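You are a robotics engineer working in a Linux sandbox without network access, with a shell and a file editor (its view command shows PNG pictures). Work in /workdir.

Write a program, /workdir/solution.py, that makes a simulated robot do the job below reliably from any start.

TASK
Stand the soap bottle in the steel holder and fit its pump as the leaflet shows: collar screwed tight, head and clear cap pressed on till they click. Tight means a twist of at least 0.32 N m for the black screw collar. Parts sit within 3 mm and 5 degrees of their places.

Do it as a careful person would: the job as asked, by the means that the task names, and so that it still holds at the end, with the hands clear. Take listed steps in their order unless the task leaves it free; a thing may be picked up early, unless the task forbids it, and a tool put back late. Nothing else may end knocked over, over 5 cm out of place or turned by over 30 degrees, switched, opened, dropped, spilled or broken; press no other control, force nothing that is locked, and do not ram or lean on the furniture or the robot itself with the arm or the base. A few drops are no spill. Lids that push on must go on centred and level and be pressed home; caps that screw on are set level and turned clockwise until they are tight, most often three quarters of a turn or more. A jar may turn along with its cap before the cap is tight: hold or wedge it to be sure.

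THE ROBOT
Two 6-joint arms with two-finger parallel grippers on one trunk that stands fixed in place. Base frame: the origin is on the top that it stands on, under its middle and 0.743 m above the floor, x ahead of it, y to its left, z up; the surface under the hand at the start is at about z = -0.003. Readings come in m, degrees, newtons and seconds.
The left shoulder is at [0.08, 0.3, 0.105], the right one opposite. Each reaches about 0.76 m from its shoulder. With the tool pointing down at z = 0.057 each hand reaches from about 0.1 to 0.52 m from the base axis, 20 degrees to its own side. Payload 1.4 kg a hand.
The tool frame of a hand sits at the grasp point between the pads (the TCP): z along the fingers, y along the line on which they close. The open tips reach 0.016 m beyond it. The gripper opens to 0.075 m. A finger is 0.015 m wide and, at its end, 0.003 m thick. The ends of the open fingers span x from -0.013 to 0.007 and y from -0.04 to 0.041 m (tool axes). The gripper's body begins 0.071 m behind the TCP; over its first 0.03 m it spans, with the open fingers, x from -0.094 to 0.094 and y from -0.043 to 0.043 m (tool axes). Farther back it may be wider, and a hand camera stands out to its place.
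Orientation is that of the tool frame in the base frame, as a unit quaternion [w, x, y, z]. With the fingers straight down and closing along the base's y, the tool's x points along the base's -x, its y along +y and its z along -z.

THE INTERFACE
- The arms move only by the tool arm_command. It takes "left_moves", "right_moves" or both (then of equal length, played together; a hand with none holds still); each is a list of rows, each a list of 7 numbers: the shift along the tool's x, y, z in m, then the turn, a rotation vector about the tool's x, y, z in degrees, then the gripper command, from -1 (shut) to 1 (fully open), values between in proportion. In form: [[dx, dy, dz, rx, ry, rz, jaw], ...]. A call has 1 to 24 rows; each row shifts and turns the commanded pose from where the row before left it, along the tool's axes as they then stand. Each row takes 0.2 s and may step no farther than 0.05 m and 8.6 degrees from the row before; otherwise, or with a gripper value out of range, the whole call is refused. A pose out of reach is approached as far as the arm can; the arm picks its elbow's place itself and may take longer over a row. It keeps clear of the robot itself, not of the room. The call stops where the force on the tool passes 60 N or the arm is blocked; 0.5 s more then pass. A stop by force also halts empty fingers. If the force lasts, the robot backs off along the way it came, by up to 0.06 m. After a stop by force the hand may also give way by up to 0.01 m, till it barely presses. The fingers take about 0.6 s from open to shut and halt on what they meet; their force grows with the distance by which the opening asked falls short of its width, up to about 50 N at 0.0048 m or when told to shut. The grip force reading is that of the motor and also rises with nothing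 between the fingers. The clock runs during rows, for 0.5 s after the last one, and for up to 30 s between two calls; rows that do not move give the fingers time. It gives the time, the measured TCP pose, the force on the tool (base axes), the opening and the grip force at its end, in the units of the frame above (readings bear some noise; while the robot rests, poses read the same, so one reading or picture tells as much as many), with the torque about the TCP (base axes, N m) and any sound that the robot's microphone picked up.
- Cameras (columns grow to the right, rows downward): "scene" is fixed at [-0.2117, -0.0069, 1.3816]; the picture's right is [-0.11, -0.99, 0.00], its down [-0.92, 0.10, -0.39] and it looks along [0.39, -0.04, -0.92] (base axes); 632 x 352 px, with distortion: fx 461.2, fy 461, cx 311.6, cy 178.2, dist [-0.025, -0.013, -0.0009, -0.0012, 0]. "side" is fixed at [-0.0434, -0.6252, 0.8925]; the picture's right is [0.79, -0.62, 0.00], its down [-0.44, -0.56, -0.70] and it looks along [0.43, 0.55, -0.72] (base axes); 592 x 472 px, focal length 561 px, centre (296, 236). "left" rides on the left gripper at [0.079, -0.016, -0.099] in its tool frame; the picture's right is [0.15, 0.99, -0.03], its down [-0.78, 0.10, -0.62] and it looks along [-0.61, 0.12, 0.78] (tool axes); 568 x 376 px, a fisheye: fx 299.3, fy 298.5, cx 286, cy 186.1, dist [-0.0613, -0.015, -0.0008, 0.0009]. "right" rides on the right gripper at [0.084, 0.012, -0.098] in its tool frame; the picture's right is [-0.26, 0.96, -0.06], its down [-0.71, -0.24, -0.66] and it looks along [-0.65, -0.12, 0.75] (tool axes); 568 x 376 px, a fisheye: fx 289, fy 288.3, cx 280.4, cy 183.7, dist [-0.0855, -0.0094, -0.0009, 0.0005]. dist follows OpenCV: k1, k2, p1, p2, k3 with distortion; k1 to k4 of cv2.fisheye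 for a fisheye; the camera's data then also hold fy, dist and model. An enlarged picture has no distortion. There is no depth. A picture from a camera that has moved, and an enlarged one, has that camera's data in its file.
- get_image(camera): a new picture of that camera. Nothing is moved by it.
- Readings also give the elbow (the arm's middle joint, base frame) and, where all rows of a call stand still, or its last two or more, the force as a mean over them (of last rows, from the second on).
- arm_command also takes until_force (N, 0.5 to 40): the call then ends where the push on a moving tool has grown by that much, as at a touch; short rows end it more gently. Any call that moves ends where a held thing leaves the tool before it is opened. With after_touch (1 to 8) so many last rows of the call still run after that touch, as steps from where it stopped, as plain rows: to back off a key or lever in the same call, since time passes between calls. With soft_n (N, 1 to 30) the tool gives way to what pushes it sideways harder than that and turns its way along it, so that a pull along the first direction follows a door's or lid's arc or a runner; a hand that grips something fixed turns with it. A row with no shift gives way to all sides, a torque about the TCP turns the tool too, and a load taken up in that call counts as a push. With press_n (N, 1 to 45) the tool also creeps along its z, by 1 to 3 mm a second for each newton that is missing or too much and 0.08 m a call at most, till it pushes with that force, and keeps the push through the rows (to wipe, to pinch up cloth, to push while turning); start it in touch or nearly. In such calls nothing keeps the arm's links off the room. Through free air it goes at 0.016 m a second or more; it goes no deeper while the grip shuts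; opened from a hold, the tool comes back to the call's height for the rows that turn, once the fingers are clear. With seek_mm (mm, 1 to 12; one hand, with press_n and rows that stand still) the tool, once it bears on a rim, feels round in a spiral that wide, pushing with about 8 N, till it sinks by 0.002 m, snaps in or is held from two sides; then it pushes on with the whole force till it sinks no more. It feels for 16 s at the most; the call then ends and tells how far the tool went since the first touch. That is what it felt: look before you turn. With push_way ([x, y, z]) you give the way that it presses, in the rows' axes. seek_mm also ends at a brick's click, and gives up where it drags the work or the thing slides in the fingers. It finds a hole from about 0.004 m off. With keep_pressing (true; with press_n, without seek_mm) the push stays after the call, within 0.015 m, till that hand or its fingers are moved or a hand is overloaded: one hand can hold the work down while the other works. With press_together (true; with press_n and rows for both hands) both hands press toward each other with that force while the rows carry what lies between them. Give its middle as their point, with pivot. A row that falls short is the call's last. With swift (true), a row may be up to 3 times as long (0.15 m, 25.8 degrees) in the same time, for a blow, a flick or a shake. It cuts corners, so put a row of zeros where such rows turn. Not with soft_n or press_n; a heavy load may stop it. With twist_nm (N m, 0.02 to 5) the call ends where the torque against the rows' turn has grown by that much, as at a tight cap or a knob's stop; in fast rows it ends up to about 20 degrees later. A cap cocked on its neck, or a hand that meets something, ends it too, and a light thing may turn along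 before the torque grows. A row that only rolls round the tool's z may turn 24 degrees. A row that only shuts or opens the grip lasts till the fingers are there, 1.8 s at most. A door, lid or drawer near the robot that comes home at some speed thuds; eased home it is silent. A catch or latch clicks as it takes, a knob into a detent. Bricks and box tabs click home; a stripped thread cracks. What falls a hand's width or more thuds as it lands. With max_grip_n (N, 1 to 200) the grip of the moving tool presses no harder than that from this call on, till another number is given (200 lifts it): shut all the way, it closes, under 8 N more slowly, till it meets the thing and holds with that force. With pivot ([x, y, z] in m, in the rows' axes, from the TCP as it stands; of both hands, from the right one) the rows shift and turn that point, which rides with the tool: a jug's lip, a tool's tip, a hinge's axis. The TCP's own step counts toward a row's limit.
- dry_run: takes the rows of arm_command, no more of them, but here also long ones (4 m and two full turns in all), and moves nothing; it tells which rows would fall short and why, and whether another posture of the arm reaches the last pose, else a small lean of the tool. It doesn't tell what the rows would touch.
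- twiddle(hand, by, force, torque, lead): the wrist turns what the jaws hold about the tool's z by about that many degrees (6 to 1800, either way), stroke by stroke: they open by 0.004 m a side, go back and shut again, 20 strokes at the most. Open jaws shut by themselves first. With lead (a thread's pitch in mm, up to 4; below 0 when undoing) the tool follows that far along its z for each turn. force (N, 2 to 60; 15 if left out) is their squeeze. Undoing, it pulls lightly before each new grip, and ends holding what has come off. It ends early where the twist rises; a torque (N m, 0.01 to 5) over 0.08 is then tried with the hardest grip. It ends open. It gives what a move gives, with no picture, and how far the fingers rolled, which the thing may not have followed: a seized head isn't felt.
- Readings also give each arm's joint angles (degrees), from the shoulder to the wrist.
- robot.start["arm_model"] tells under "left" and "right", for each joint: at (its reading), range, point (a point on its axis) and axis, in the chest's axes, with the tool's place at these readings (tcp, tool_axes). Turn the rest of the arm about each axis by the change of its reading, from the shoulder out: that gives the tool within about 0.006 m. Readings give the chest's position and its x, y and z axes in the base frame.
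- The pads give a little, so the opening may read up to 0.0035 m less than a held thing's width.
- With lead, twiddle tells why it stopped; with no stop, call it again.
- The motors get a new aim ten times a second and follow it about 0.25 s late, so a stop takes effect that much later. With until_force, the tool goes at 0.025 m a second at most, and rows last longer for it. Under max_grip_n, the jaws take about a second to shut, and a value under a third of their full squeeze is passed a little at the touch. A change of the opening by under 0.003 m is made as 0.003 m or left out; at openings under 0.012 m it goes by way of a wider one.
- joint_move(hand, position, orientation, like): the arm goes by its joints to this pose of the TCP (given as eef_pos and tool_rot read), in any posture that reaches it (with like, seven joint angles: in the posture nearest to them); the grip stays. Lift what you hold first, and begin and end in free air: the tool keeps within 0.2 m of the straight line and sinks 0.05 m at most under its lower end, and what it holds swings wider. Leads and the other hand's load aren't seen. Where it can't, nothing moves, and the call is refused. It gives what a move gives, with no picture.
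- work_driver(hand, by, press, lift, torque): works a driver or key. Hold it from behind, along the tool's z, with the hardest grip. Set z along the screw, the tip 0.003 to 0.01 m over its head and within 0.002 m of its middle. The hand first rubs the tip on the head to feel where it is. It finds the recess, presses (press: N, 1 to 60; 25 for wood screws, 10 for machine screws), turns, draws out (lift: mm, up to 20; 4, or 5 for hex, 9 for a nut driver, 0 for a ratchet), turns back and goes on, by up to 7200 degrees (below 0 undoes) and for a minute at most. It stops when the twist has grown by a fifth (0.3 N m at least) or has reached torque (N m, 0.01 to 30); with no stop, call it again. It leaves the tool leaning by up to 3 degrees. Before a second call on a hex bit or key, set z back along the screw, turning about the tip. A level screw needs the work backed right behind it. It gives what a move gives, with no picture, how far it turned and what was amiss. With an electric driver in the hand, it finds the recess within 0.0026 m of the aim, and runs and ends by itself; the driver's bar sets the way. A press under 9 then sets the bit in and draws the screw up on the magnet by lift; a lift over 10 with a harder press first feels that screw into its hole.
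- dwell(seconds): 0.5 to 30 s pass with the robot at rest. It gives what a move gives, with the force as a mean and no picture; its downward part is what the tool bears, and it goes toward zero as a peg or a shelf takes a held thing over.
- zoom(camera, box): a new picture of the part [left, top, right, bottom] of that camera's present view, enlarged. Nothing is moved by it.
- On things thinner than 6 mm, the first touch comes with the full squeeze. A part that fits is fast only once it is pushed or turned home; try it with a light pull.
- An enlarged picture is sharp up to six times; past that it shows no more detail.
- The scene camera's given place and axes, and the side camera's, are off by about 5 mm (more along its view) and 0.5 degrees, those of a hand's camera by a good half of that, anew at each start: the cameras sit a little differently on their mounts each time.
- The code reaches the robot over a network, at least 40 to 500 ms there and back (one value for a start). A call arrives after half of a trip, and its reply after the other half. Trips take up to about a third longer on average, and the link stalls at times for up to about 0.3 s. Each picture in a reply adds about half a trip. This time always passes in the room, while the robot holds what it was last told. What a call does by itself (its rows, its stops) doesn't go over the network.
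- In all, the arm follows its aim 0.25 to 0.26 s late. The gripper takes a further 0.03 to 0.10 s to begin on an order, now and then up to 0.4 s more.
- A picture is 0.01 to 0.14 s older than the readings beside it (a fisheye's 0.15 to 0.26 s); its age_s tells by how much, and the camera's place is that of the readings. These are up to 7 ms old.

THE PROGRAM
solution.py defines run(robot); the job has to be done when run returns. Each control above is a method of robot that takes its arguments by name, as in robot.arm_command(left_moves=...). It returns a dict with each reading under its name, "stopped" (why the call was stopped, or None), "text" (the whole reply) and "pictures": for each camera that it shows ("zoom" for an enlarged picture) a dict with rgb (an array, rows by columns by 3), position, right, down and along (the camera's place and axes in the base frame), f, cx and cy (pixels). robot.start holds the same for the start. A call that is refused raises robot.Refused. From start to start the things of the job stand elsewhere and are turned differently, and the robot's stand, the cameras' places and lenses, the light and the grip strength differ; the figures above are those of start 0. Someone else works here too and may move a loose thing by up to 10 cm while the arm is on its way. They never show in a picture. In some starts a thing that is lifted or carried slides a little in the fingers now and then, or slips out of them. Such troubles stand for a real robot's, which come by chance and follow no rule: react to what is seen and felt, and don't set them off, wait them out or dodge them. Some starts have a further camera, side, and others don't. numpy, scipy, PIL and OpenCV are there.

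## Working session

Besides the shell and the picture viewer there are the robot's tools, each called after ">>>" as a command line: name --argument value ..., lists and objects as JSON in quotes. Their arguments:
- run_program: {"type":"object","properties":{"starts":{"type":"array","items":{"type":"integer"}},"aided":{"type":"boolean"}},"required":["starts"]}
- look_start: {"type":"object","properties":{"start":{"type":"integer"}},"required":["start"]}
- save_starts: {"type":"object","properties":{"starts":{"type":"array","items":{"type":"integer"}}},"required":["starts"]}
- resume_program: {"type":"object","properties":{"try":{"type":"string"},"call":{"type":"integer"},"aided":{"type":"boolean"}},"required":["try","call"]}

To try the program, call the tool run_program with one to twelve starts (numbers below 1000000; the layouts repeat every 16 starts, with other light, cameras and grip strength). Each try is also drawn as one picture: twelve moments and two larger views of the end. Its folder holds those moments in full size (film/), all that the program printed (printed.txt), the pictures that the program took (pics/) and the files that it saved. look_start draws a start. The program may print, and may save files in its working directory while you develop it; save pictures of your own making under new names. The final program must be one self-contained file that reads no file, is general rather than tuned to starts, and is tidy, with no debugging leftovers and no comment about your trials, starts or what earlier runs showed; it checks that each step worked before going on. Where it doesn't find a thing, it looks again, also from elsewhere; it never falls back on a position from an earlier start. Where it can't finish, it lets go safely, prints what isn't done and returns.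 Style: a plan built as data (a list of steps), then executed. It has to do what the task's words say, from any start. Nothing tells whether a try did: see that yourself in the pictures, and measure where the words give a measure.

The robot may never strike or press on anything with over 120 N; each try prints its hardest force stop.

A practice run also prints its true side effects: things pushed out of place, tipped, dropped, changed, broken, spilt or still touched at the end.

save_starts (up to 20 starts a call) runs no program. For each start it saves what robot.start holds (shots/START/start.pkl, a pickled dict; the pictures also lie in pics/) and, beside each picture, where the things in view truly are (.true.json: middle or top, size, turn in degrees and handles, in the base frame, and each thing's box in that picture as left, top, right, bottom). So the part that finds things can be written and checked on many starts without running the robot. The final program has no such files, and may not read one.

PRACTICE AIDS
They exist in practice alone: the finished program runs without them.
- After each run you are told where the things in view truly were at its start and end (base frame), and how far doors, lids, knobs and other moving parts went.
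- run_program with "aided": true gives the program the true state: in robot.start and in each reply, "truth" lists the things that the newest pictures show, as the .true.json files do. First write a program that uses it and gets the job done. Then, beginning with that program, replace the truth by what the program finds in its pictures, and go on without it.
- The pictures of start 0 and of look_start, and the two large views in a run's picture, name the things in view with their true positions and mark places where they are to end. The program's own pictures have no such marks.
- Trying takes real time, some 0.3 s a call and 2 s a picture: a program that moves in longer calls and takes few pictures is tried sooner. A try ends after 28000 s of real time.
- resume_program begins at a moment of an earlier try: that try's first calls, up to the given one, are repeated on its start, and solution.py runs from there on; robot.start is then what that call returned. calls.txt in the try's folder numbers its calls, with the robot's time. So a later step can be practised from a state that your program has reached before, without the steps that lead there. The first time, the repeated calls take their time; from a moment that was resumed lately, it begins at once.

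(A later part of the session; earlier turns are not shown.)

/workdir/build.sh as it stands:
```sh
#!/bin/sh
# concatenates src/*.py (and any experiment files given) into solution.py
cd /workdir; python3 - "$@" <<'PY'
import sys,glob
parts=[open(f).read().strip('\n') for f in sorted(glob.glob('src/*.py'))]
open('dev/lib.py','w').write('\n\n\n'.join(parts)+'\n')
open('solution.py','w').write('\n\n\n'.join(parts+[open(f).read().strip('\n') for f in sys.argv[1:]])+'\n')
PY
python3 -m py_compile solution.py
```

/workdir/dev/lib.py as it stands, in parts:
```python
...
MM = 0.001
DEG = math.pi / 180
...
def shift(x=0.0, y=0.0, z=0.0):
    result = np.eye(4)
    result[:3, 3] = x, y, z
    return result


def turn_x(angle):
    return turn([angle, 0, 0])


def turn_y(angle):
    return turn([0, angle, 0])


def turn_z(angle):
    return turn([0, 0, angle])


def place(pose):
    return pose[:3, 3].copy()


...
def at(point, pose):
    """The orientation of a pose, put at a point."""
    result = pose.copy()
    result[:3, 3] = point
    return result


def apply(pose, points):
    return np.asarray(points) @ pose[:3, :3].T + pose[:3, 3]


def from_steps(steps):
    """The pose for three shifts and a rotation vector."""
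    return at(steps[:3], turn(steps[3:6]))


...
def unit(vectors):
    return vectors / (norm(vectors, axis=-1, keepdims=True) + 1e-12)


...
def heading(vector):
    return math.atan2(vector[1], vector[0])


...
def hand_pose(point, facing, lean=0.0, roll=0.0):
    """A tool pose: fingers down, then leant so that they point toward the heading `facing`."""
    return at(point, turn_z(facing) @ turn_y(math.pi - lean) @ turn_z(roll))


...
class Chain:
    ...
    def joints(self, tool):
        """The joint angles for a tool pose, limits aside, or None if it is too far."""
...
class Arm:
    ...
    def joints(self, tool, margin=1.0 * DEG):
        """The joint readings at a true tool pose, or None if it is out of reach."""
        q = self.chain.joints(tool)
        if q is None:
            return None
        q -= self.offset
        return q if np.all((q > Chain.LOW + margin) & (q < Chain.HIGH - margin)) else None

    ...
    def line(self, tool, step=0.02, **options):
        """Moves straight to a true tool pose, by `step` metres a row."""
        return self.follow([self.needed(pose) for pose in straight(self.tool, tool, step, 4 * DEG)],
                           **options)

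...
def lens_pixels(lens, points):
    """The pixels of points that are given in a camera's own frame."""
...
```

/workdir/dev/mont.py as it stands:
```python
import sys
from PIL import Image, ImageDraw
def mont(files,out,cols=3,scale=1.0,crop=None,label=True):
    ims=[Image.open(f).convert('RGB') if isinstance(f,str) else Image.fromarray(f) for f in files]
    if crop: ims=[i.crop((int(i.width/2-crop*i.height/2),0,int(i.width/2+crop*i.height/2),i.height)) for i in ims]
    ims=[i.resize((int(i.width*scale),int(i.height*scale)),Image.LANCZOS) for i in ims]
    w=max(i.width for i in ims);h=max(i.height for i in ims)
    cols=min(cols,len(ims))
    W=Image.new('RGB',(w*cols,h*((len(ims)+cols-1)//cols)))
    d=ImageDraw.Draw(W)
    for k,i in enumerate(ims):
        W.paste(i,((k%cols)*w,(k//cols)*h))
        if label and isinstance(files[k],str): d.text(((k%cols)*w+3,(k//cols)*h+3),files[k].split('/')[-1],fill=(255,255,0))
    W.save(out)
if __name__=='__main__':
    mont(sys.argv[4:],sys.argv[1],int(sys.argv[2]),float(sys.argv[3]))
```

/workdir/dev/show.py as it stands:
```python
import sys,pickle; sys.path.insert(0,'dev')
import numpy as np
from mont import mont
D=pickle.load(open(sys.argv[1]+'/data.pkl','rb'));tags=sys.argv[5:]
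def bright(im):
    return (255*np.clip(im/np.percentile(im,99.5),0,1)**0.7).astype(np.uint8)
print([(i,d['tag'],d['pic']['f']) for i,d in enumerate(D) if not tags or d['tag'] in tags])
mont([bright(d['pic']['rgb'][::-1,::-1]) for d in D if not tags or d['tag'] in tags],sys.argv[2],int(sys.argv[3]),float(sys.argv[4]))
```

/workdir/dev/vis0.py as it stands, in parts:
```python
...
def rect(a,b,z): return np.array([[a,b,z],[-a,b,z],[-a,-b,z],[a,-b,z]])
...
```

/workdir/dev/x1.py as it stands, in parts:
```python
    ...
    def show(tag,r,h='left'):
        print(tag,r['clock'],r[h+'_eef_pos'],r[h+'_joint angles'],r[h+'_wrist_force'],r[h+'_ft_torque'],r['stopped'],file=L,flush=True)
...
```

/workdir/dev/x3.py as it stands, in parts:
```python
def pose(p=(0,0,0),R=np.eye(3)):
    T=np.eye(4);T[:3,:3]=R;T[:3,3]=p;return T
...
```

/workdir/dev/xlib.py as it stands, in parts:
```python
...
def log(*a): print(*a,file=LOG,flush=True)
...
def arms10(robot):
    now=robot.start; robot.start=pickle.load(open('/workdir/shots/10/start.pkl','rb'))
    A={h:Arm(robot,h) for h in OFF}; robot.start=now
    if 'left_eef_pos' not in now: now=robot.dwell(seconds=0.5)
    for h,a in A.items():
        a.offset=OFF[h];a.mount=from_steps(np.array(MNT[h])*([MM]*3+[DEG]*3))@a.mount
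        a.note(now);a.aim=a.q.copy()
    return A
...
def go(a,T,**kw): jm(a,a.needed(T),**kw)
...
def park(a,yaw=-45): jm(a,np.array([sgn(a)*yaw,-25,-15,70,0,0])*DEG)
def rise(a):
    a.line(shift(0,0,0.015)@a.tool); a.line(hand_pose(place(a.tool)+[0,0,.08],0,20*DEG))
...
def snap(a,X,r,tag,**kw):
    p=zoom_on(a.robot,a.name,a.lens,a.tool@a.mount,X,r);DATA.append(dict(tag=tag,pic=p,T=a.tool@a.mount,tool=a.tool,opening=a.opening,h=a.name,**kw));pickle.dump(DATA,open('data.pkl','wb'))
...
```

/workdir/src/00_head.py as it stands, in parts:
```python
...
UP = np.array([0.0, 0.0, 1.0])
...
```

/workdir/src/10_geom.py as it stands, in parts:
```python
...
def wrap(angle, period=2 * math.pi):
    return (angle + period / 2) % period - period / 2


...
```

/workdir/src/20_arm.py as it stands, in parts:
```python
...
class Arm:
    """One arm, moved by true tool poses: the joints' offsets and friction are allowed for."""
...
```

View /workdir/v/a.png

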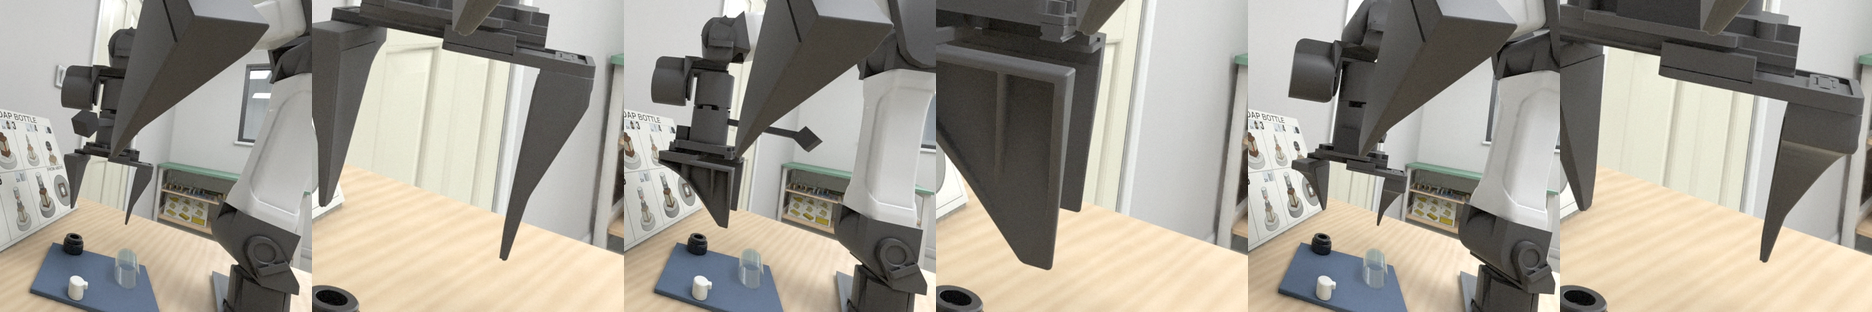

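View /workdir/v/b.png

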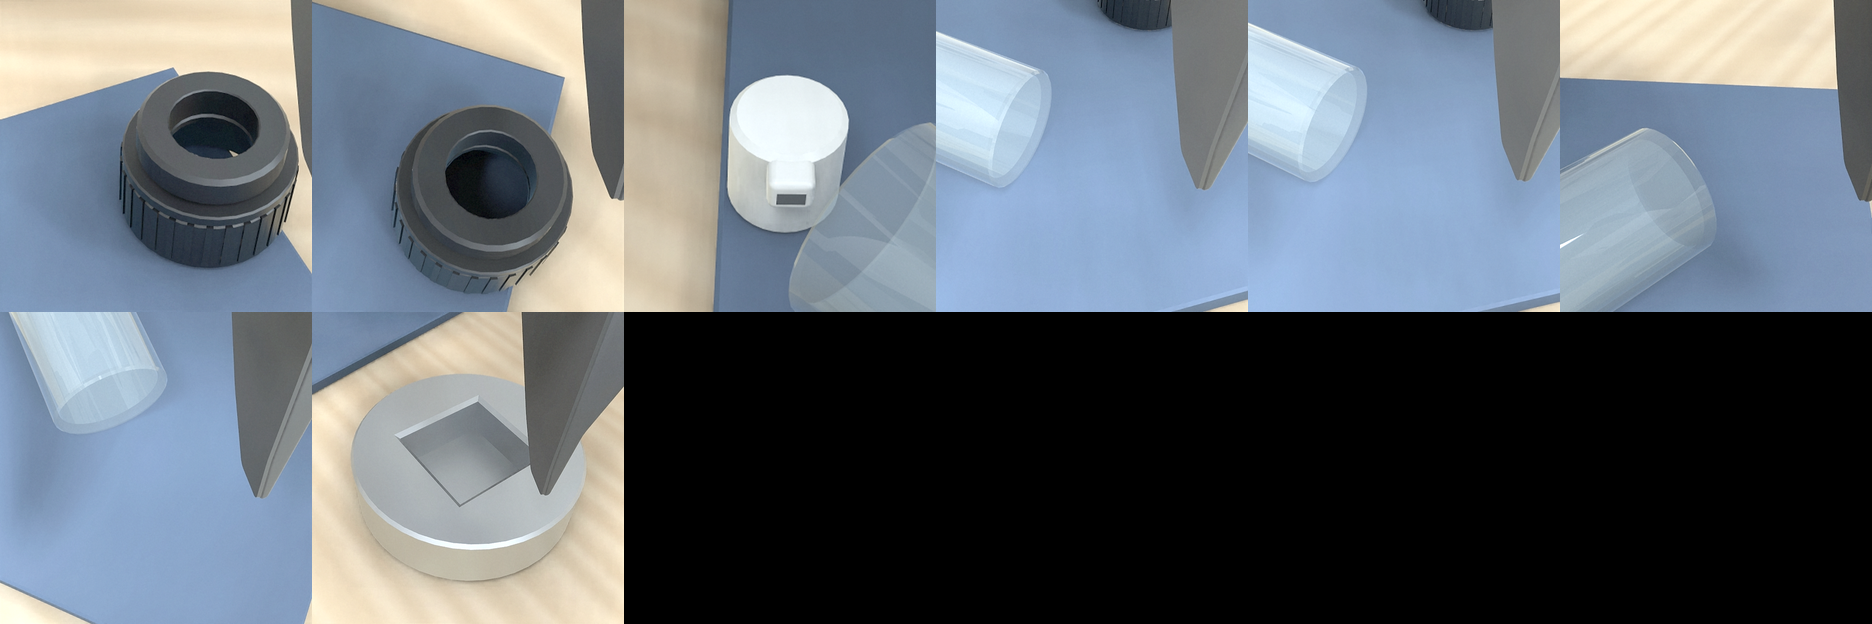

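```bash
cd /workdir; cat > dev/rect.py <<'EOF'
import sys,pickle; sys.path.insert(0,'dev')
from lib import *
from mont import mont
def rectify(d,P,u0,u1,v0,v1,res,grid,gamma=0.6):
    """P: pose whose x is picture right and y is picture up"""
    u,v=np.meshgrid(np.arange(u0,u1,res),np.arange(v1,v0,-res));X=np.dstack([u,v,0*u])*MM
    px=lens_pixels(d['pic'],apply(inv(d['T'])@P,X)).astype(np.float32)
    im=cv2.remap(d['pic']['rgb'],px[...,0],px[...,1],cv2.INTER_CUBIC);im=(255*np.clip(im/np.percentile(im,99.7),0,1)**gamma).astype(np.uint8);o=im.copy()
    for a in np.arange(np.ceil(u0/grid)*grid,u1,grid):
        x=int(round((a-u0)/res));cv2.line(o,(x,0),(x,9999),(255,0,0) if a==0 else (0,255,0));cv2.putText(im,'%g'%a,(x+1,10),0,.35,(255,0,0))
    for a in np.arange(np.ceil(v0/grid)*grid,v1,grid):
        y=int(round((v1-a)/res));cv2.line(o,(0,y),(9999,y),(255,0,0) if a==0 else (0,255,0));cv2.putText(im,'%g'%a,(1,y-1),0,.35,(255,0,0))
    return cv2.addWeighted(im,.75,o,.25,0)
EOF
cat > dev/t.py <<'EOF'
from rect import *
D=pickle.load(open('runs/007_start10/data.pkl','rb'))
side=turn_x(-90*DEG);front=turn_z(90*DEG)@side
print([apply(inv(d['other']),place(d['T'])) for d in D[:6:2]])
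mont([rectify(D[2],D[2]['other']@side,-170,130,-30,300,.5,20),rectify(D[3],D[3]['other']@shift(0,.0375,0)@side,-100,30,-25,110,.2,10),rectify(D[1],D[1]['other']@shift(0.005)@front,-75,75,-25,110,.24,10)],'v/a.png',3)
EOF
python3 dev/t.py
cat >> dev/xlib.py <<'EOF'
def eye(a,X,facing,lean,d,roll=0):
    T=hand_pose([0,0,0],facing,lean,roll);c=place(a.mount)
    return at(np.array(X)-apply(T,c+unit(np.array([0.02,0,0.016])-c)*d),T)
EOF
cat > dev/x4.py <<'EOF'
def run(robot):
    A=arms10(robot);L,R=A['left'],A['right']
    for a in A.values(): rise(a);park(a,0)
    T={t['name'].split()[-1]:t for t in robot.start['truth']}
    def tour(a,n,X,r,zmin,views):
        az=heading(X-a.chain.base)
        for df,lean in views:
            for d in np.arange(.16,.4,.02):
                G=eye(a,X,az+df*DEG,lean*DEG,d)
                if a.joints(G) is not None and place(G)[2]>zmin and norm((place(G@a.mount)-a.chain.base)[:2])>.1 and place(G@a.mount)[2]>zmin: go(a,G);snap(a,X,r+.005,n);break
    for n,r in (('collar',.028),('head',.022),('cap',.04),('holder',.065)):
        tour(R,n,np.array(T[n]['centre']),r,.09,((0,0),(70,5),(-70,5),(40,-20),(0,25),(100,20)))
    park(R,10)
    for n,z,r in (('pump',.12,.035),('bottle',.06,.07)):
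        tour(R,n,np.r_[T[n]['centre'][:2],z],r,.09,((0,50),(0,65),(30,50),(-30,50),(0,35)))
    park(R,10);park(R,0)
    for n,z,r in (('pump',.12,.035),('bottle',.06,.07)):
        tour(L,n,np.r_[T[n]['centre'][:2],z],r,.175,((0,40),(50,30),(-50,30),(-20,12),(0,20)))
EOF
./build.sh dev/xlib.py dev/x4.py
```

```text
[array([ 0.34133919, -0.04067419, -0.09949773]), array([ 0.03832731,  0.34305529, -0.10385218]), array([-0.3415251 ,  0.04259392, -0.10033663])]
```

View /workdir/v/a.png

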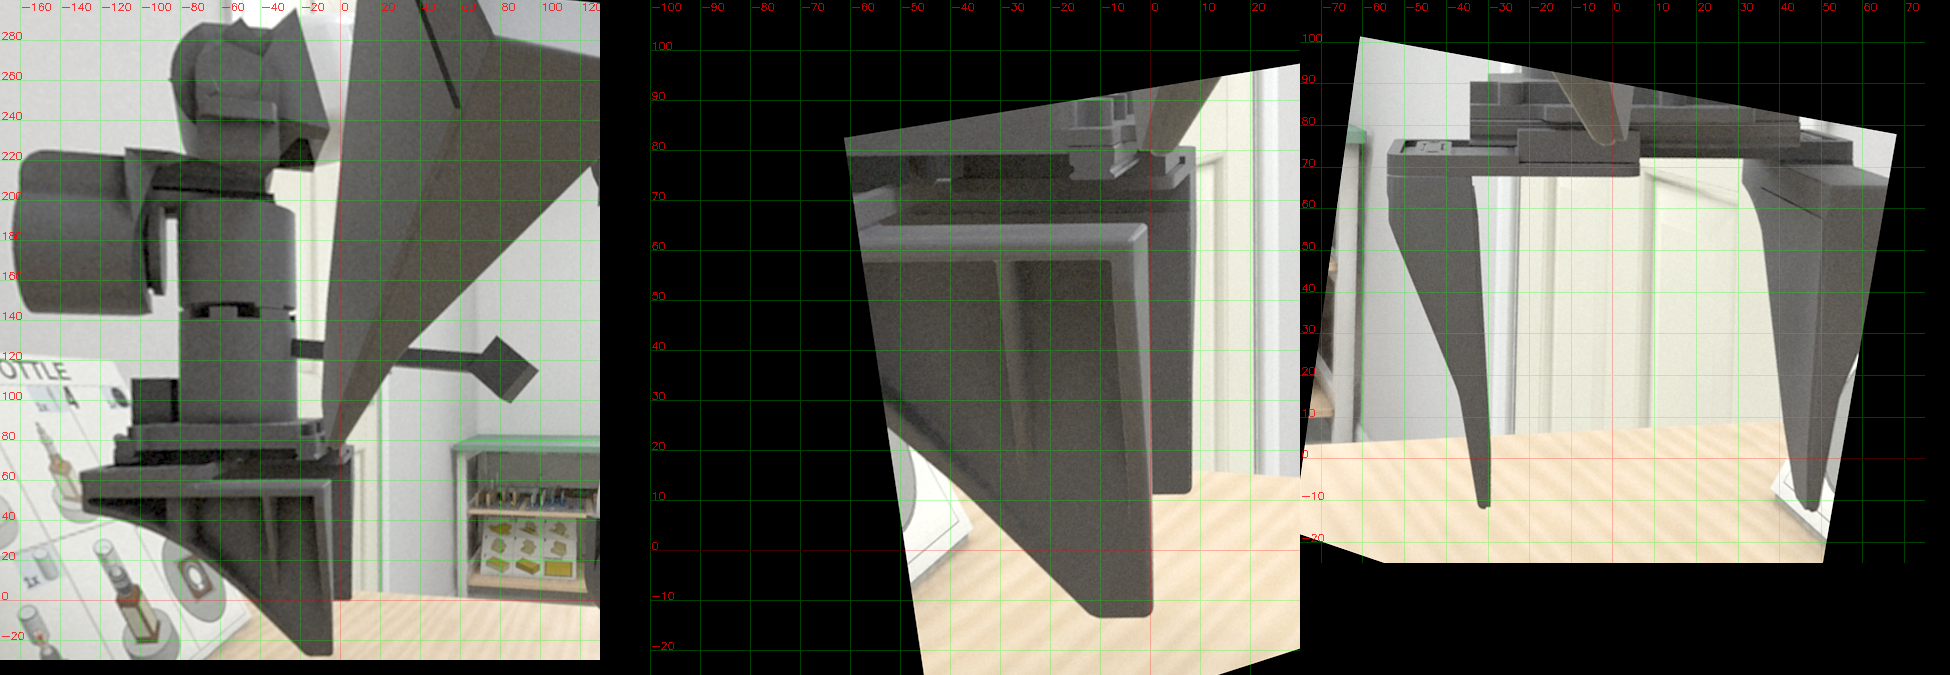

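>>> run_program --starts '[10]' --aided true

```text
start 10: the program ran to its end; ended at 147 s after 86 calls; force stops 0; side effects: none; picture: runs/008_start10/film.png
truly, at the start (base frame, m): steel holder middle [0.256, -0.018, 0.006], turned 171.0 degrees; hand soap bottle middle [0.358, 0.14, 0.05], turned -110.0 degrees; foaming pump middle [0.348, 0.202, 0.07], turned -2.0 degrees; black screw collar middle [0.325, -0.275, 0.011], turned 64.0 degrees; white pump head middle [0.266, -0.172, 0.008], turned -69.0 degrees; clear cap middle [0.223, -0.261, 0.016], turned 108.0 degrees; pump leaflet middle [0.517, -0.305, 0.121], turned -88.0 degrees; bottle board middle [0.306, 0.167, 0.044], turned -88.0 degrees; cap board middle [0.264, -0.235, -0.006], turned -71.0 degrees
truly, at the end (base frame, m): steel holder middle [0.256, -0.018, 0.006], turned 171.0 degrees; hand soap bottle middle [0.358, 0.139, 0.05], turned -111.0 degrees; foaming pump middle [0.348, 0.202, 0.07], turned -2.0 degrees; black screw collar middle [0.325, -0.275, 0.011], turned 64.0 degrees; white pump head middle [0.266, -0.172, 0.008], turned -69.0 degrees; clear cap middle [0.223, -0.261, 0.016], turned 108.0 degrees; bottle board middle [0.306, 0.167, 0.044], turned -88.0 degrees; pump leaflet middle [0.517, -0.305, 0.121], turned -88.0 degrees; cap board middle [0.264, -0.235, -0.006], turned -71.0 degrees
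```

```bash
cd /workdir
grep reach runs/008_start10/log.txt; python3 dev/show.py runs/008_start10 v/b.png 9 0.38
```

```text
[(0, 'collar', 1741.8), (1, 'collar', 1752.3), (2, 'collar', 1747.1), (3, 'collar', 1564.8), (4, 'collar', 1776.6), (5, 'head', 2118.9), (6, 'head', 2118.9), (7, 'head', 2118.9), (8, 'head', 2118.9), (9, 'head', 2118.9), (10, 'cap', 1151.4), (11, 'cap', 1135.5), (12, 'cap', 1143.4), (13, 'holder', 778.2), (14, 'holder', 773.0), (15, 'holder', 778.2), (16, 'holder', 863.1), (17, 'holder', 862.4), (18, 'pump', 1006.8), (19, 'pump', 1006.8), (20, 'pump', 1037.6), (21, 'pump', 1011.2), (22, 'pump', 1026.5), (23, 'bottle', 463.1), (24, 'bottle', 470.7), (25, 'bottle', 470.0), (26, 'bottle', 470.9), (27, 'pump', 1310.8), (28, 'pump', 1172.4), (29, 'pump', 1189.3), (30, 'pump', 1170.0), (31, 'pump', 1178.3), (32, 'bottle', 1026.5), (33, 'bottle', 1043.2), (34, 'bottle', 890.4), (35, 'bottle', 879.5)]
```

View /workdir/v/b.png

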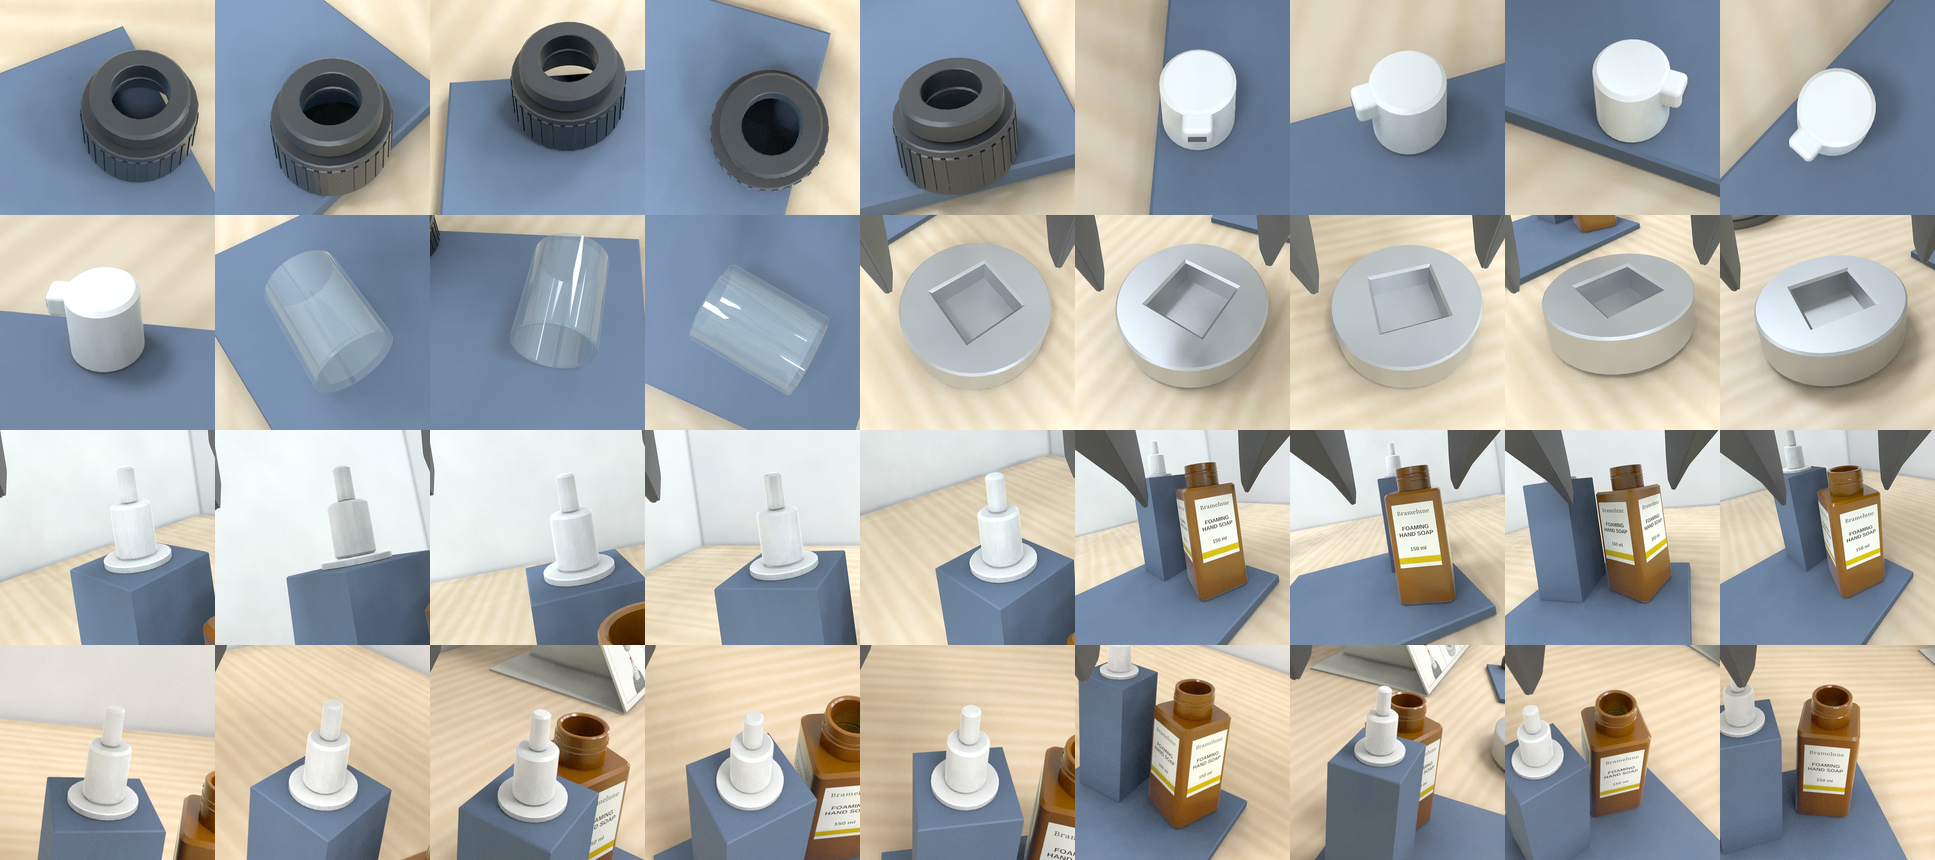

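```bash
cd /workdir; cat >> src/30_view.py <<'EOF'


class View:
    """A picture with the pose of its camera, and the edges in it."""

    DIRECTIONS = 12

    def __init__(self, picture, pose):
        self.lens, self.pose, self.rgb = picture, pose, picture["rgb"]
        self.size = np.array(self.rgb.shape[1::-1])
        self.tones = np.log(self.rgb.astype(np.float32) + np.float32(0.15 * self.rgb.mean() + 4))
        self.smooth = cv2.GaussianBlur(self.tones, (0, 0), 0.9)

    def pixels(self, points):
        return lens_pixels(self.lens, apply(inv(self.pose), points))

    def holds(self, pixels, border=3):
        return np.all((pixels >= border) & (pixels < self.size - 1 - border), axis=-1)

    def rays(self, pixels):
        """The directions of the pixels of an enlarged picture."""
        flat = (np.asarray(pixels) - [self.lens["cx"], self.lens["cy"]]) / self.lens["f"]
        return unit(flat @ self.pose[:3, :2].T + self.pose[:3, 2])

    def on_level(self, pixels, height):
        rays, eye = self.rays(pixels), place(self.pose)
        return eye + rays * (height - eye[2]) / rays[..., 2:]

    def magnification(self, point):
        """Pixels to the metre at a point."""
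        return self.lens["f"] / max(apply(inv(self.pose), point)[2], 0.02)

    def nearest_edges(self, pixels, normals, reach):
        """For each pixel, how far along its normal the likeliest edge lies, and how clear it is."""
        steps = np.arange(-int(reach) - 2, int(reach) + 3)
        along = normals[:, ::-1] * [1, -1]
        profiles = np.mean([sample(self.smooth, (pixels + side * along)[:, None]
                                   + steps[:, None] * normals[:, None])
                            for side in (-3, -1, 1, 3)], axis=0)
        slope = norm(profiles[:, 2:] - profiles[:, :-2], axis=2)
        before, here, after = slope[:, :-2], slope[:, 1:-1], slope[:, 2:]
        peak = 0.5 * (before - after) / np.minimum(before - 2 * here + after, -1e-6)
        offsets = steps[2:-2] + np.clip(peak, -0.5, 0.5)
        clear = here ** 2 / (here ** 2 + 0.06 ** 2) * ((here >= before) & (here >= after))
        best = np.arange(len(pixels)), np.argmax(clear * np.exp(-(offsets / reach) ** 2), axis=1)
        return offsets[best], clear[best] * self.holds(pixels)

    def edge_maps(self, shrink):
        """For each direction, where the shrunk picture has a thin edge across it (0 to 1)."""
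        small = cv2.resize(self.tones, None, fx=1 / shrink, fy=1 / shrink,
                           interpolation=cv2.INTER_AREA)
        small = cv2.GaussianBlur(small, (0, 0), 0.7)
        dx, dy = (cv2.Scharr(small, -1, *order, scale=1 / 16) for order in ((1, 0), (0, 1)))
        xx, yy, xy = (dx * dx).sum(2), (dy * dy).sum(2), (dx * dy).sum(2)
        direction = 0.5 * np.arctan2(2 * xy, xx - yy)
        slope = np.sqrt(xx + yy)
        grid = np.dstack(np.meshgrid(np.arange(slope.shape[1]), np.arange(slope.shape[0])))
        across = np.dstack([np.cos(direction), np.sin(direction)])
        crest = slope >= np.maximum(sample(slope, grid + across), sample(slope, grid - across))
        beside = np.minimum(sample(slope, grid + 2.5 * across), sample(slope, grid - 2.5 * across))
        sharp = np.maximum(slope - beside, 0) ** 2
        clear = crest * sharp / (sharp + 0.04 ** 2)
        maps = []
        for index in range(self.DIRECTIONS):
            off = wrap(direction - index * math.pi / self.DIRECTIONS, math.pi)
            facing = (clear * np.exp(-(off / (20 * DEG)) ** 2)).astype(np.float32)
            maps.append(np.minimum(2.3 * cv2.GaussianBlur(facing, (0, 0), 0.9), 1))
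        return np.array(maps)


def sample(image, pixels):
    """An image's values at a grid of pixels."""
    return cv2.remap(image, np.asarray(pixels, np.float32), None, cv2.INTER_LINEAR,
                     borderMode=cv2.BORDER_REPLICATE)
EOF
cat > src/40_shape.py <<'EOF'
# ---------------------------------------------------------------- shapes (measures in mm)

def ring(radius, height, count=32):
    angles = (np.arange(count) + 0.5) * 2 * math.pi / count
    return np.c_[radius * np.cos(angles), radius * np.sin(angles), np.full(count, height)]


def oblong(half_x, half_y, height):
    return np.array([[1, 1, 1], [-1, 1, 1], [-1, -1, 1], [1, -1, 1]]) * [half_x, half_y, height]


def block(xs, ys, zs):
    return np.array(list(itertools.product(xs, ys, zs)), float)


class Shape:
    """Convex solids that hide and collide, and the edges that show in a picture."""

    def __init__(self):
        self.points, self.tangents = np.zeros((0, 3)), np.zeros((0, 3))
        self.walls, self.solids, self.corners = [], [], []

    def solid(self, *corners):
        corners = np.vstack(corners) * MM
        self.corners.append(corners)
        self.solids.append(np.unique(ConvexHull(corners).equations.round(7), axis=0))
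        return self

    def edge(self, points, tangents):
        self.points = np.vstack([self.points, points * MM])
        self.tangents = np.vstack([self.tangents, unit(tangents + 0 * points)])
        return self

    def line(self, start, end, count):
        way = np.subtract(end, start)
        return self.edge(start + np.outer((np.arange(count) + 0.5) / count, way), way)

    def loop(self, corners, count):
        for start, end in zip(corners, np.roll(corners, 1, axis=0)):
            self.line(start, end, count)
        return self

    def circle(self, radius, height):
        points = ring(radius, height, 48 if radius > 6 else 24)
        return self.edge(points, np.cross(UP, points))

    def lathe(self, *profile):
        """A convex turned body through (radius, height) pairs."""
        for point in profile:
            self.circle(*point)
        self.walls += [np.array(pair) * MM for pair in zip(profile, profile[1:])
                       if abs(pair[1][1] - pair[0][1]) > 3]
        return self.solid(*[ring(*point) for point in profile])

    def outline(self, eye):
        """Points and tangents of all edges, with the outlines of round walls as an eye sees them."""
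        points, tangents = [self.points], [self.tangents]
        distance = math.hypot(*eye[:2])
        for wall, side in itertools.product(self.walls, (1, -1)):
            if distance > 1.2 * wall[0, 0]:
                angle = heading(eye) + side * math.acos(wall[0, 0] / distance)
                start, end = wall[:, [0, 0, 1]] * [math.cos(angle), math.sin(angle), 1]
                count = 14 if norm(end - start) > 12 * MM else 6
                points.append(start + np.outer((np.arange(count) + 0.5) / count, end - start))
                tangents.append(np.tile(unit(end - start), (count, 1)))
        return np.vstack(points), np.vstack(tangents)

    def hides(self, points, eye, margin):
        """Which points lie behind a solid that is grown by the margin."""
        hidden = np.zeros(len(points), bool)
        for planes in self.solids:
            here = points @ planes[:, :3].T + planes[:, 3] - margin
            there = planes[:, :3] @ eye + planes[:, 3] - margin
            cut = here / (here - there + 1e-15)
            enters = np.where(here > 0, np.where(there > 0, 2, cut), 0).max(axis=1)
            leaves = np.where((here <= 0) & (there > 0), cut, 1).min(axis=1)
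            hidden |= enters < leaves
        return hidden

    def gaps(self, points):
        """About how far each point lies outside the solids."""
        return np.min([(points @ planes[:, :3].T + planes[:, 3]).max(axis=1)
                       for planes in self.solids], axis=0)
EOF
cat > dev/t.py <<'EOF'
from rect import *
D=pickle.load(open('runs/008_start10/data.pkl','rb'))
def R(i,X,*a):
    d=D[i];f=heading(np.array(X)-place(d['T']));return rectify(d,at(X,turn_z(f-90*DEG)@turn_x(90*DEG)),*a,gamma=1.5 if i in(19,9) else .6)
mont([R(19,[.348,.202,.098],-22,22,-5,48,.1,5),R(24,[.358,.14,-.002],-35,35,-10,115,.235,10),R(4,[.325,-.275,-.002],-25,25,-20,45,.12,5),R(9,[.266,-.172,-.002],-20,20,-12,33,.085,5)],'v/a.png',4)
EOF
./build.sh; python3 dev/t.py
```

```text
(no output)
```

View /workdir/v/a.png

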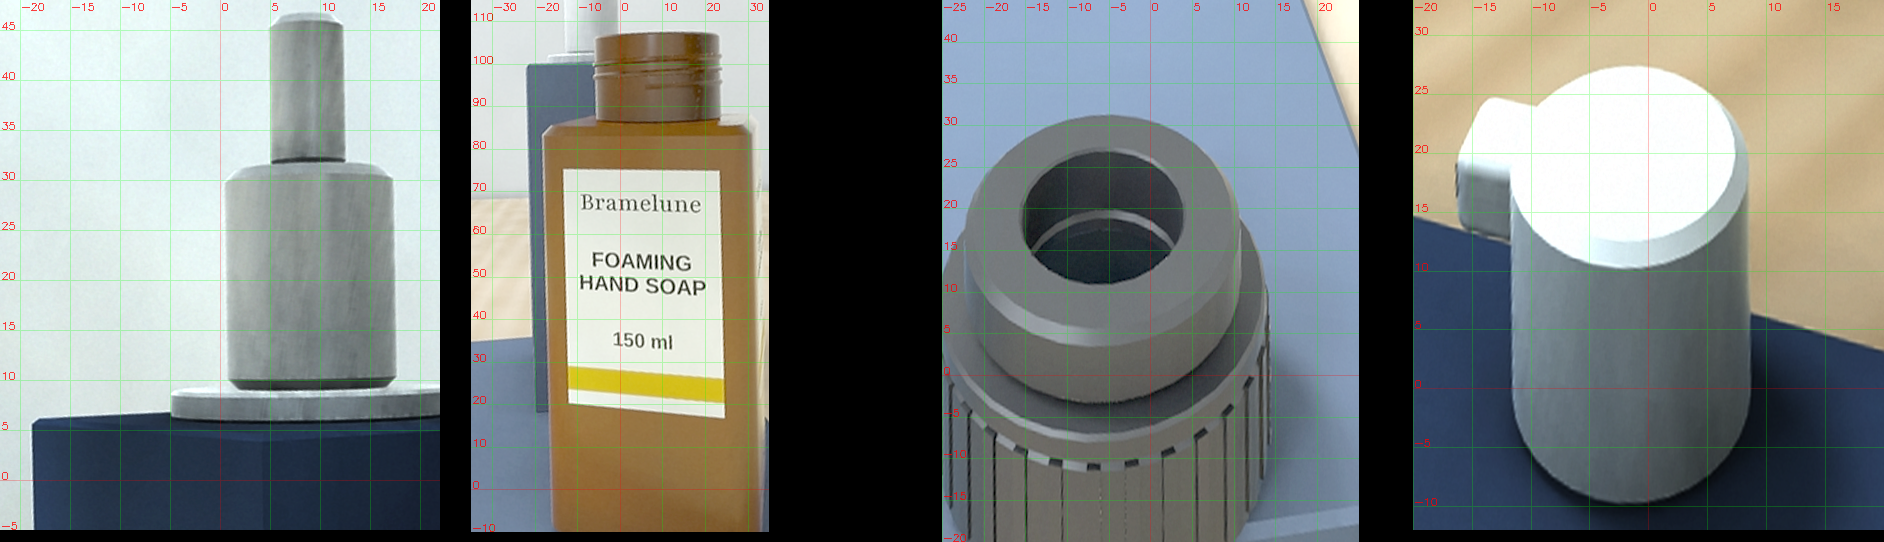

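```bash
cd /workdir; cat > src/50_fit.py <<'EOF'
# ---------------------------------------------------------------- laying shapes over pictures

Body = namedtuple("Body", "shape frame")  # the frame is a pose that may also scale
Match = namedtuple("Match", "values score scores")


def scaled(factor):
    return np.diag([factor, factor, factor, 1.0])


def visible_edges(body, eye, bodies, screens=()):
    """The edge points of a body, and their tangents, that neither bodies nor screens hide."""
    points, tangents = body.shape.outline(apply(inv(body.frame), eye))
    covers = [(other, -0.15 * MM) for other in bodies if other.shape.opaque] + list(screens)
    for other, margin in covers:
        back = inv(other.frame)
        shown = ~other.shape.hides(apply(back @ body.frame, points), apply(back, eye), margin)
        points, tangents = points[shown], tangents[shown]
    return points, tangents


def edge_pixels(lens, frame, points, tangents):
    """Pixels and picture normals of edge points; the frame leads into the camera's."""
    pixels = lens_pixels(lens, apply(frame, points))
    along = unit(lens_pixels(lens, apply(frame, points + 1e-5 * tangents)) - pixels)
    return pixels, along[:, ::-1] * [1, -1]


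def fit(views, arrange, spread, reaches=(8, 5, 3, 2), start=None):
    """Finds the values for which bodies' edges lie best on those of the pictures.

    arrange(values) gives the views' camera poses and the bodies. The values are expected to
    lie within `spread` of zero. Each round looks for edges within its reach, in pixels.
    """
    spread = np.asarray(spread, float)
    values = np.zeros(len(spread)) if start is None else np.array(start, float)
    for number, reach in enumerate((*reaches, None)):
        cameras, bodies = arrange(values)
        if number % 3 == 0:
            edges = {(v, b): visible_edges(body, place(cameras[v]), bodies, view.screens(cameras[v]))
                     for v, view in enumerate(views) for b, body in enumerate(bodies)}
        varied = [arrange(values + 1e-3 * step) for step in np.diag(spread)] if reach else []
        rows, tally = [], np.zeros((len(views), len(bodies), 2))
        for (v, b), (points, tangents) in edges.items():
            view, frame = views[v], inv(cameras[v]) @ bodies[b].frame
            pixels, normals = edge_pixels(view.lens, frame, points, tangents)
            shown = view.holds(pixels)
            if shown.sum() < 4:
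                continue
            points, pixels, normals = points[shown], pixels[shown], normals[shown]
            offsets, clear = view.nearest_edges(pixels, normals, reach or 3)
            seen = apply(frame, points)
            blur = math.hypot(1.1, 0.2 * MM * view.lens["f"] / np.median(norm(seen, axis=1)))
            tally[v, b] = np.sum(clear * np.exp(-(offsets / blur) ** 2)), len(points)
            if reach:
                moved = lens_pixels(view.lens, seen[:, None] + 1e-6 * np.eye(3)) - pixels[:, None]
                slopes = np.einsum("nij,nj->ni", moved, normals) / 1e-6
                changes = np.array([(inv(c[v]) @ o[b].frame - frame)[:3].ravel() for c, o in varied])
                levers = slopes[:, :, None] * np.c_[points, np.ones(len(points))][:, None]
                rows.append(np.c_[levers.reshape(-1, 12) @ changes.T / 1e-3, offsets,
                                  clear / (4 * blur ** 2 + reach ** 2)])
        if rows:
            table = np.vstack(rows)
            slopes, offsets, trust = table[:, :-2], table[:, -2], table[:, -1]
            step = np.zeros(len(spread))
            for _ in range(5):
                weights = trust / (1 + ((slopes @ step - offsets) / (0.35 * reach)) ** 2)
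                step = np.linalg.solve(slopes.T * weights @ slopes + np.eye(len(spread)),
                                       slopes.T @ (weights * offsets) - values / spread)
            values = values + step * spread
    return Match(values, tally[..., 0].sum() / (tally[..., 1].sum() + 10),
                 tally[..., 0] / (tally[..., 1] + 10))


def slide(view, bodies, radius, shrink):
    """Slides bodies' edges over a picture: the best score and its shift, in pixels."""
    maps = view.edge_maps(shrink)
    found = [edge_pixels(view.lens, inv(view.pose) @ body.frame,
                         *visible_edges(body, place(view.pose), bodies, view.screens(view.pose)))
             for body in bodies]
    pixels, normals = (np.vstack(part) for part in zip(*found))
    shown = view.holds(pixels)
    directions = np.round(np.arctan2(normals[:, 1], normals[:, 0]) / math.pi * len(maps)) % len(maps)
    cells = np.unique(np.c_[directions, (pixels + 0.5) / shrink][shown].astype(int), axis=0)
    span = int(min(radius / shrink, 60)) + 1
    maps = np.pad(maps, ((0, 0), (span, span + 1), (span, span + 1)))
    total = np.zeros((2 * span + 1, 2 * span + 1), np.float32)
    for direction, column, row in cells:
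        total += maps[direction, row:row + 2 * span + 1, column:column + 2 * span + 1]
    away = np.linspace(-1, 1, 2 * span + 1) ** 2
    total *= 1 - 0.1 * (away + away[:, None])
    _, best, _, where = cv2.minMaxLoc(total)
    return best / (len(cells) + 10), (np.array(where) - span) * shrink
EOF
python3 - <<'EOF'
import re
s=open('/workdir/src/30_view.py').read()
s=s.replace('''    def __init__(self, picture, pose):
        self.lens, self.pose, self.rgb = picture, pose, picture["rgb"]
''','''    def __init__(self, picture, pose, riders=(), fixtures=()):
        """Riders move with the camera and fixtures don't; both hide things, each with a margin."""
        self.lens, self.pose, self.rgb = picture, pose, picture["rgb"]
        self.riders, self.fixtures, self.maps = list(riders), list(fixtures), {}
''')
s=s.replace('''    def pixels(self, points):''','''    def screens(self, pose):
        """What hides things from the camera at that pose."""
        return self.fixtures + [(Body(body.shape, pose @ body.frame), margin)
                                for body, margin in self.riders]

    def pixels(self, points):''')
s=s.replace('''        small = cv2.resize(self.tones''','''        if shrink in self.maps:
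            return self.maps[shrink]
        small = cv2.resize(self.tones''')
s=s.replace('''        return np.array(maps)''','''        self.maps[shrink] = np.array(maps)
        return self.maps[shrink]''')
open('/workdir/src/30_view.py','w').write(s)
s=open('/workdir/src/40_shape.py').read()
s=s.replace('''    def __init__(self):
''','''    def __init__(self, opaque=True):
        self.opaque = opaque
''')
open('/workdir/src/40_shape.py','w').write(s)
EOF
cat > dev/geo.py <<'EOF'
import sys,pickle; sys.path.insert(0,'dev')
from lib import *
from mont import mont
np.set_printoptions(precision=2,suppress=True,linewidth=190)
def draw(view,bodies,cam=None,im=None,col=(255,0,0)):
    cam=view.pose if cam is None else cam
    if im is None: im=(255*np.clip(view.rgb/np.percentile(view.rgb,99.7),0,1)**0.8).astype(np.uint8)
    for b in bodies:
        P,D=visible_edges(b,place(cam),bodies,view.screens(cam))
        for u in lens_pixels(view.lens,apply(inv(cam)@b.frame,P)):
            if np.abs(u).max()<3000: cv2.circle(im,tuple(np.round(u*8).astype(int)),9,col,-1,cv2.LINE_AA,3)
    return im
def octo(a,c,z): return np.array([[a,a-c,z],[a-c,a,z],[c-a,a,z],[-a,a-c,z],[-a,c-a,z],[c-a,-a,z],[a-c,-a,z],[a,c-a,z]])
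def holder(g): return Shape().lathe((g[0],g[1]),(g[0],g[2]),(g[3],32)).loop(oblong(g[4],g[4],32),12).loop(oblong(g[5],g[5],g[6]),2)
def collar(g): return Shape().lathe((g[0],g[1]),(g[0],g[2])).lathe((g[3],g[4]),(g[5],g[6])).lathe((g[7],g[8]),(g[7],g[9]),(g[10],26)).circle(g[11],26)
def head(g):
    s=Shape().lathe((g[0],g[1]),(g[0],g[2]),(g[3],21));x,y,z0,z1=g[4:8]
    s.solid(block((0,x),(-y,y),(z0,z1))).loop(np.array([[x,y,z0],[x,y,z1],[x,-y,z1],[x,-y,z0]]),5)
    for yy in (y,-y):
        for z in (z0,z1): s.line(np.array([10,yy,z]),np.array([x-.5,yy,z]),4)
    return s
def pump(g): return Shape().lathe((g[0],g[1]),(g[0],g[2])).lathe((g[3],g[4]),(g[3],g[5]),(g[6],g[7])).lathe((g[8],g[9]),(g[8],g[10]),(g[11],40.5))
def cap(g): return Shape(False).lathe((g[0],0),(g[0],g[1])).circle(g[2],0)
def bottle(g):
    a,c,z1,a2,z2,r,ri,lw,l0,l1=g[:10];s=Shape().solid(octo(a,c,1),octo(a,c,z1),octo(a2,c,z2)).lathe((r,z2),(r,106)).circle(ri,106)
    for p in octo(a,c,0): s.line(p+[0,0,5],p+[0,0,z1-2],14)
    for k in range(4):
        R=turn_z(k*90*DEG)
        for aa,z in ((a,z1),(a2,z2),(a,g[10])): s.line(*apply(R,[[aa,-17,z],[aa,17,z]]),8)
        s.loop(apply(R,[[a+.1,-lw,l0],[a+.1,lw,l0],[a+.1,lw,l1],[a+.1,-lw,l1]]),10)
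    return s
def solve(name,make,g,items,s=0.995,fixed=(0,),tilt=1):
    g=np.array(g,float);g0=g.copy();sp=[5*MM]*3+[tilt*DEG]*2+[3*DEG];V=[]
    for v,T in items:
        sh=make(g);m=v.magnification(place(T));size=np.ptp(sh.points,axis=0).max()
        sc,d=slide(v,[Body(sh,T@scaled(s))],0.012*m,max(1,int(size*m/60)))
        T=shift(*(v.pose[:3,:2]@d/m))@T
        r=fit([v],lambda x:([v.pose],[Body(sh,T@from_steps(x)@scaled(s))]),sp,(10,8,8,5,5,3));V.append([v,T,r.values,r.score])
    for it,reach in enumerate((5,5,4,4,3,3,2,2)):
        sh=make(g);shs=[make(g+e*.01) for e in np.eye(len(g))];pr=np.ones(len(g))*.3;pr[list(fixed)]=1e6;A=np.diag(pr);b=-A@(g-g0)
        for e in V:
            v,T,x,_=e;r=fit([v],lambda x:([v.pose],[Body(sh,T@from_steps(x)@scaled(s))]),sp,(reach,),x);e[2:]=r.values,r.score;x=r.values
            F=T@from_steps(x)@scaled(s);eye=apply(inv(F),place(v.pose));P,Dn=sh.outline(eye)
            ok=~sh.hides(P,eye,-.15*MM) if sh.opaque else np.ones(len(P),bool)
            for o,mg in v.screens(v.pose): ok&=~o.shape.hides(apply(inv(o.frame)@F,P),apply(inv(o.frame),place(v.pose)),mg)
            u,n=edge_pixels(v.lens,inv(v.pose)@F,P[ok],Dn[ok]);d,c=v.nearest_edges(u,n,reach)
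            f=lambda sh,x:((v.pixels(apply(T@from_steps(x)@scaled(s),sh.outline(eye)[0][ok]))-u)*n).sum(1)
            Jx=np.array([f(sh,x+1e-3*st)/1e-3 for st in np.diag(sp)]).T;Jg=np.array([f(o,x)/.01 for o in shs]).T
            W=np.sqrt(c/(1+(d/(.35*reach))**2))/2;Jx=np.r_[Jx*W[:,None],np.eye(6)];Jg=np.r_[Jg*W[:,None],np.zeros((6,len(g)))];d=np.r_[d*W,-x/sp]
            Pm=np.eye(len(d))-Jx@np.linalg.pinv(Jx);A+=Jg.T@Pm@Jg;b+=Jg.T@Pm@d
        g=g+np.linalg.solve(A,b)
    print(name,g,'\n   sd',np.sqrt(np.diag(inv(A))),'scores',np.array([e[3] for e in V]),'depth%',np.array([100*(norm(place(e[1]@from_steps(e[2]))-place(e[0].pose))/norm(place(e[1])-place(e[0].pose))-1) for e in V]))
    return [draw(v,[Body(sh,T@from_steps(x)@scaled(s))])[::-1,::-1] for v,T,x,_ in V]
if __name__=='__main__':
    D=pickle.load(open('runs/008_start10/data.pkl','rb'));ims=[]
    it=lambda n,T:[(View(d['pic'],d['T']),T) for d in D if d['tag']==n]
    ims+=solve('holder',holder,[53,1,30.5,51.5,24.5,22.5,32],it('holder',at([.256,-.018,-.01],turn_z(171*DEG))))[-1:]
    ims+=solve('collar',collar,[18.7,1,14.5,18.4,17,17.5,18,16.3,18.5,25,15.3,9.8],it('collar',shift(.325,-.275,-.002)))[-1:]
    ims+=solve('head',head,[10,.8,20,9,14.5,3.8,14,20],it('head',at([.266,-.172,-.002],turn_z(-159*DEG))))[1:2]
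    ims+=solve('pump',pump,[14.5,.3,2.7,8.4,4,24.7,7.4,26,3.7,26.5,39.5,2.8],it('pump',shift(.348,.202,.098)),tilt=3)[-3:-2]
    ims+=solve('bottle',bottle,[22,2.5,84,20,86,14.5,12,17,23,73,2],it('bottle',at([.358,.14,-.002],turn_z(-110*DEG))))[-2:-1]
    for f in (18,198): o=solve('cap',cap,[18.7,49.5,17],it('cap',at([.223,-.261,.016],turn_z(f*DEG)@turn_y(90*DEG))@shift(0,0,-.025)),tilt=3)[:1]
    mont(ims+o,'v/a.png',3,0.9)
EOF
./build.sh; time python3 dev/geo.py
```

```text
holder [53.    1.46 30.53 51.53 24.79 22.5  32.  ] 
   sd [0.   0.24 0.1  0.06 0.05 1.83 1.83] scores [0.69 0.74 0.72 0.68 0.72] depth% [1.32 0.77 1.24 0.59 0.38]
collar [18.7   0.56 14.42 18.57 17.35 17.48 17.75 16.09 18.58 25.06 15.33  9.52] 
   sd [0.   0.21 0.12 0.05 0.11 0.07 0.17 0.04 0.1  0.07 0.04 0.03] scores [0.61 0.57 0.49 0.45 0.57] depth% [ 1.2   0.19  1.22 -0.28 -0.68]
head [10.    1.17 19.84  8.83 14.27  3.78 14.36 19.34] 
   sd [0.   0.13 0.06 0.02 0.05 0.04 0.2  0.16] scores [0.72 0.7  0.71 0.72 0.7 ] depth% [-0.77 -1.35  0.11 -0.88 -1.56]
pump [14.5   0.29  2.46  8.65  3.79 23.99  7.38 25.15  3.82 26.07 39.54  2.79] 
   sd [0.   0.11 0.1  0.02 0.1  0.06 0.04 0.06 0.02 0.06 0.05 0.05] scores [0.59 0.49 0.69 0.58 0.68 0.54 0.67 0.74 0.73 0.69] depth% [4.21 1.42 0.16 3.52 1.41 0.27 0.41 0.58 1.03 0.6 ]
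bottle [22.    2.08 84.75 20.22 86.76 14.51 11.59 16.88 22.22 71.91  0.98] 
   sd [0.   0.11 0.13 0.12 0.09 0.05 0.08 0.11 0.39 0.15 0.33] scores [0.56 0.59 0.58 0.58 0.53 0.35 0.52 0.59] depth% [2.35 0.18 2.36 1.45 1.76 0.73 1.53 1.6 ]
cap [18.7  49.7  17.33] 
   sd [0.   0.51 0.46] scores [0.11 0.23 0.1 ] depth% [ 0.15 -0.3  -0.08]
cap [18.7  49.34 17.65] 
   sd [0.   0.46 0.47] scores [0.1  0.13 0.14] depth% [0.25 0.18 0.16]
real	0m4.901s
user	0m6.840s
sys	0m0.112s
```

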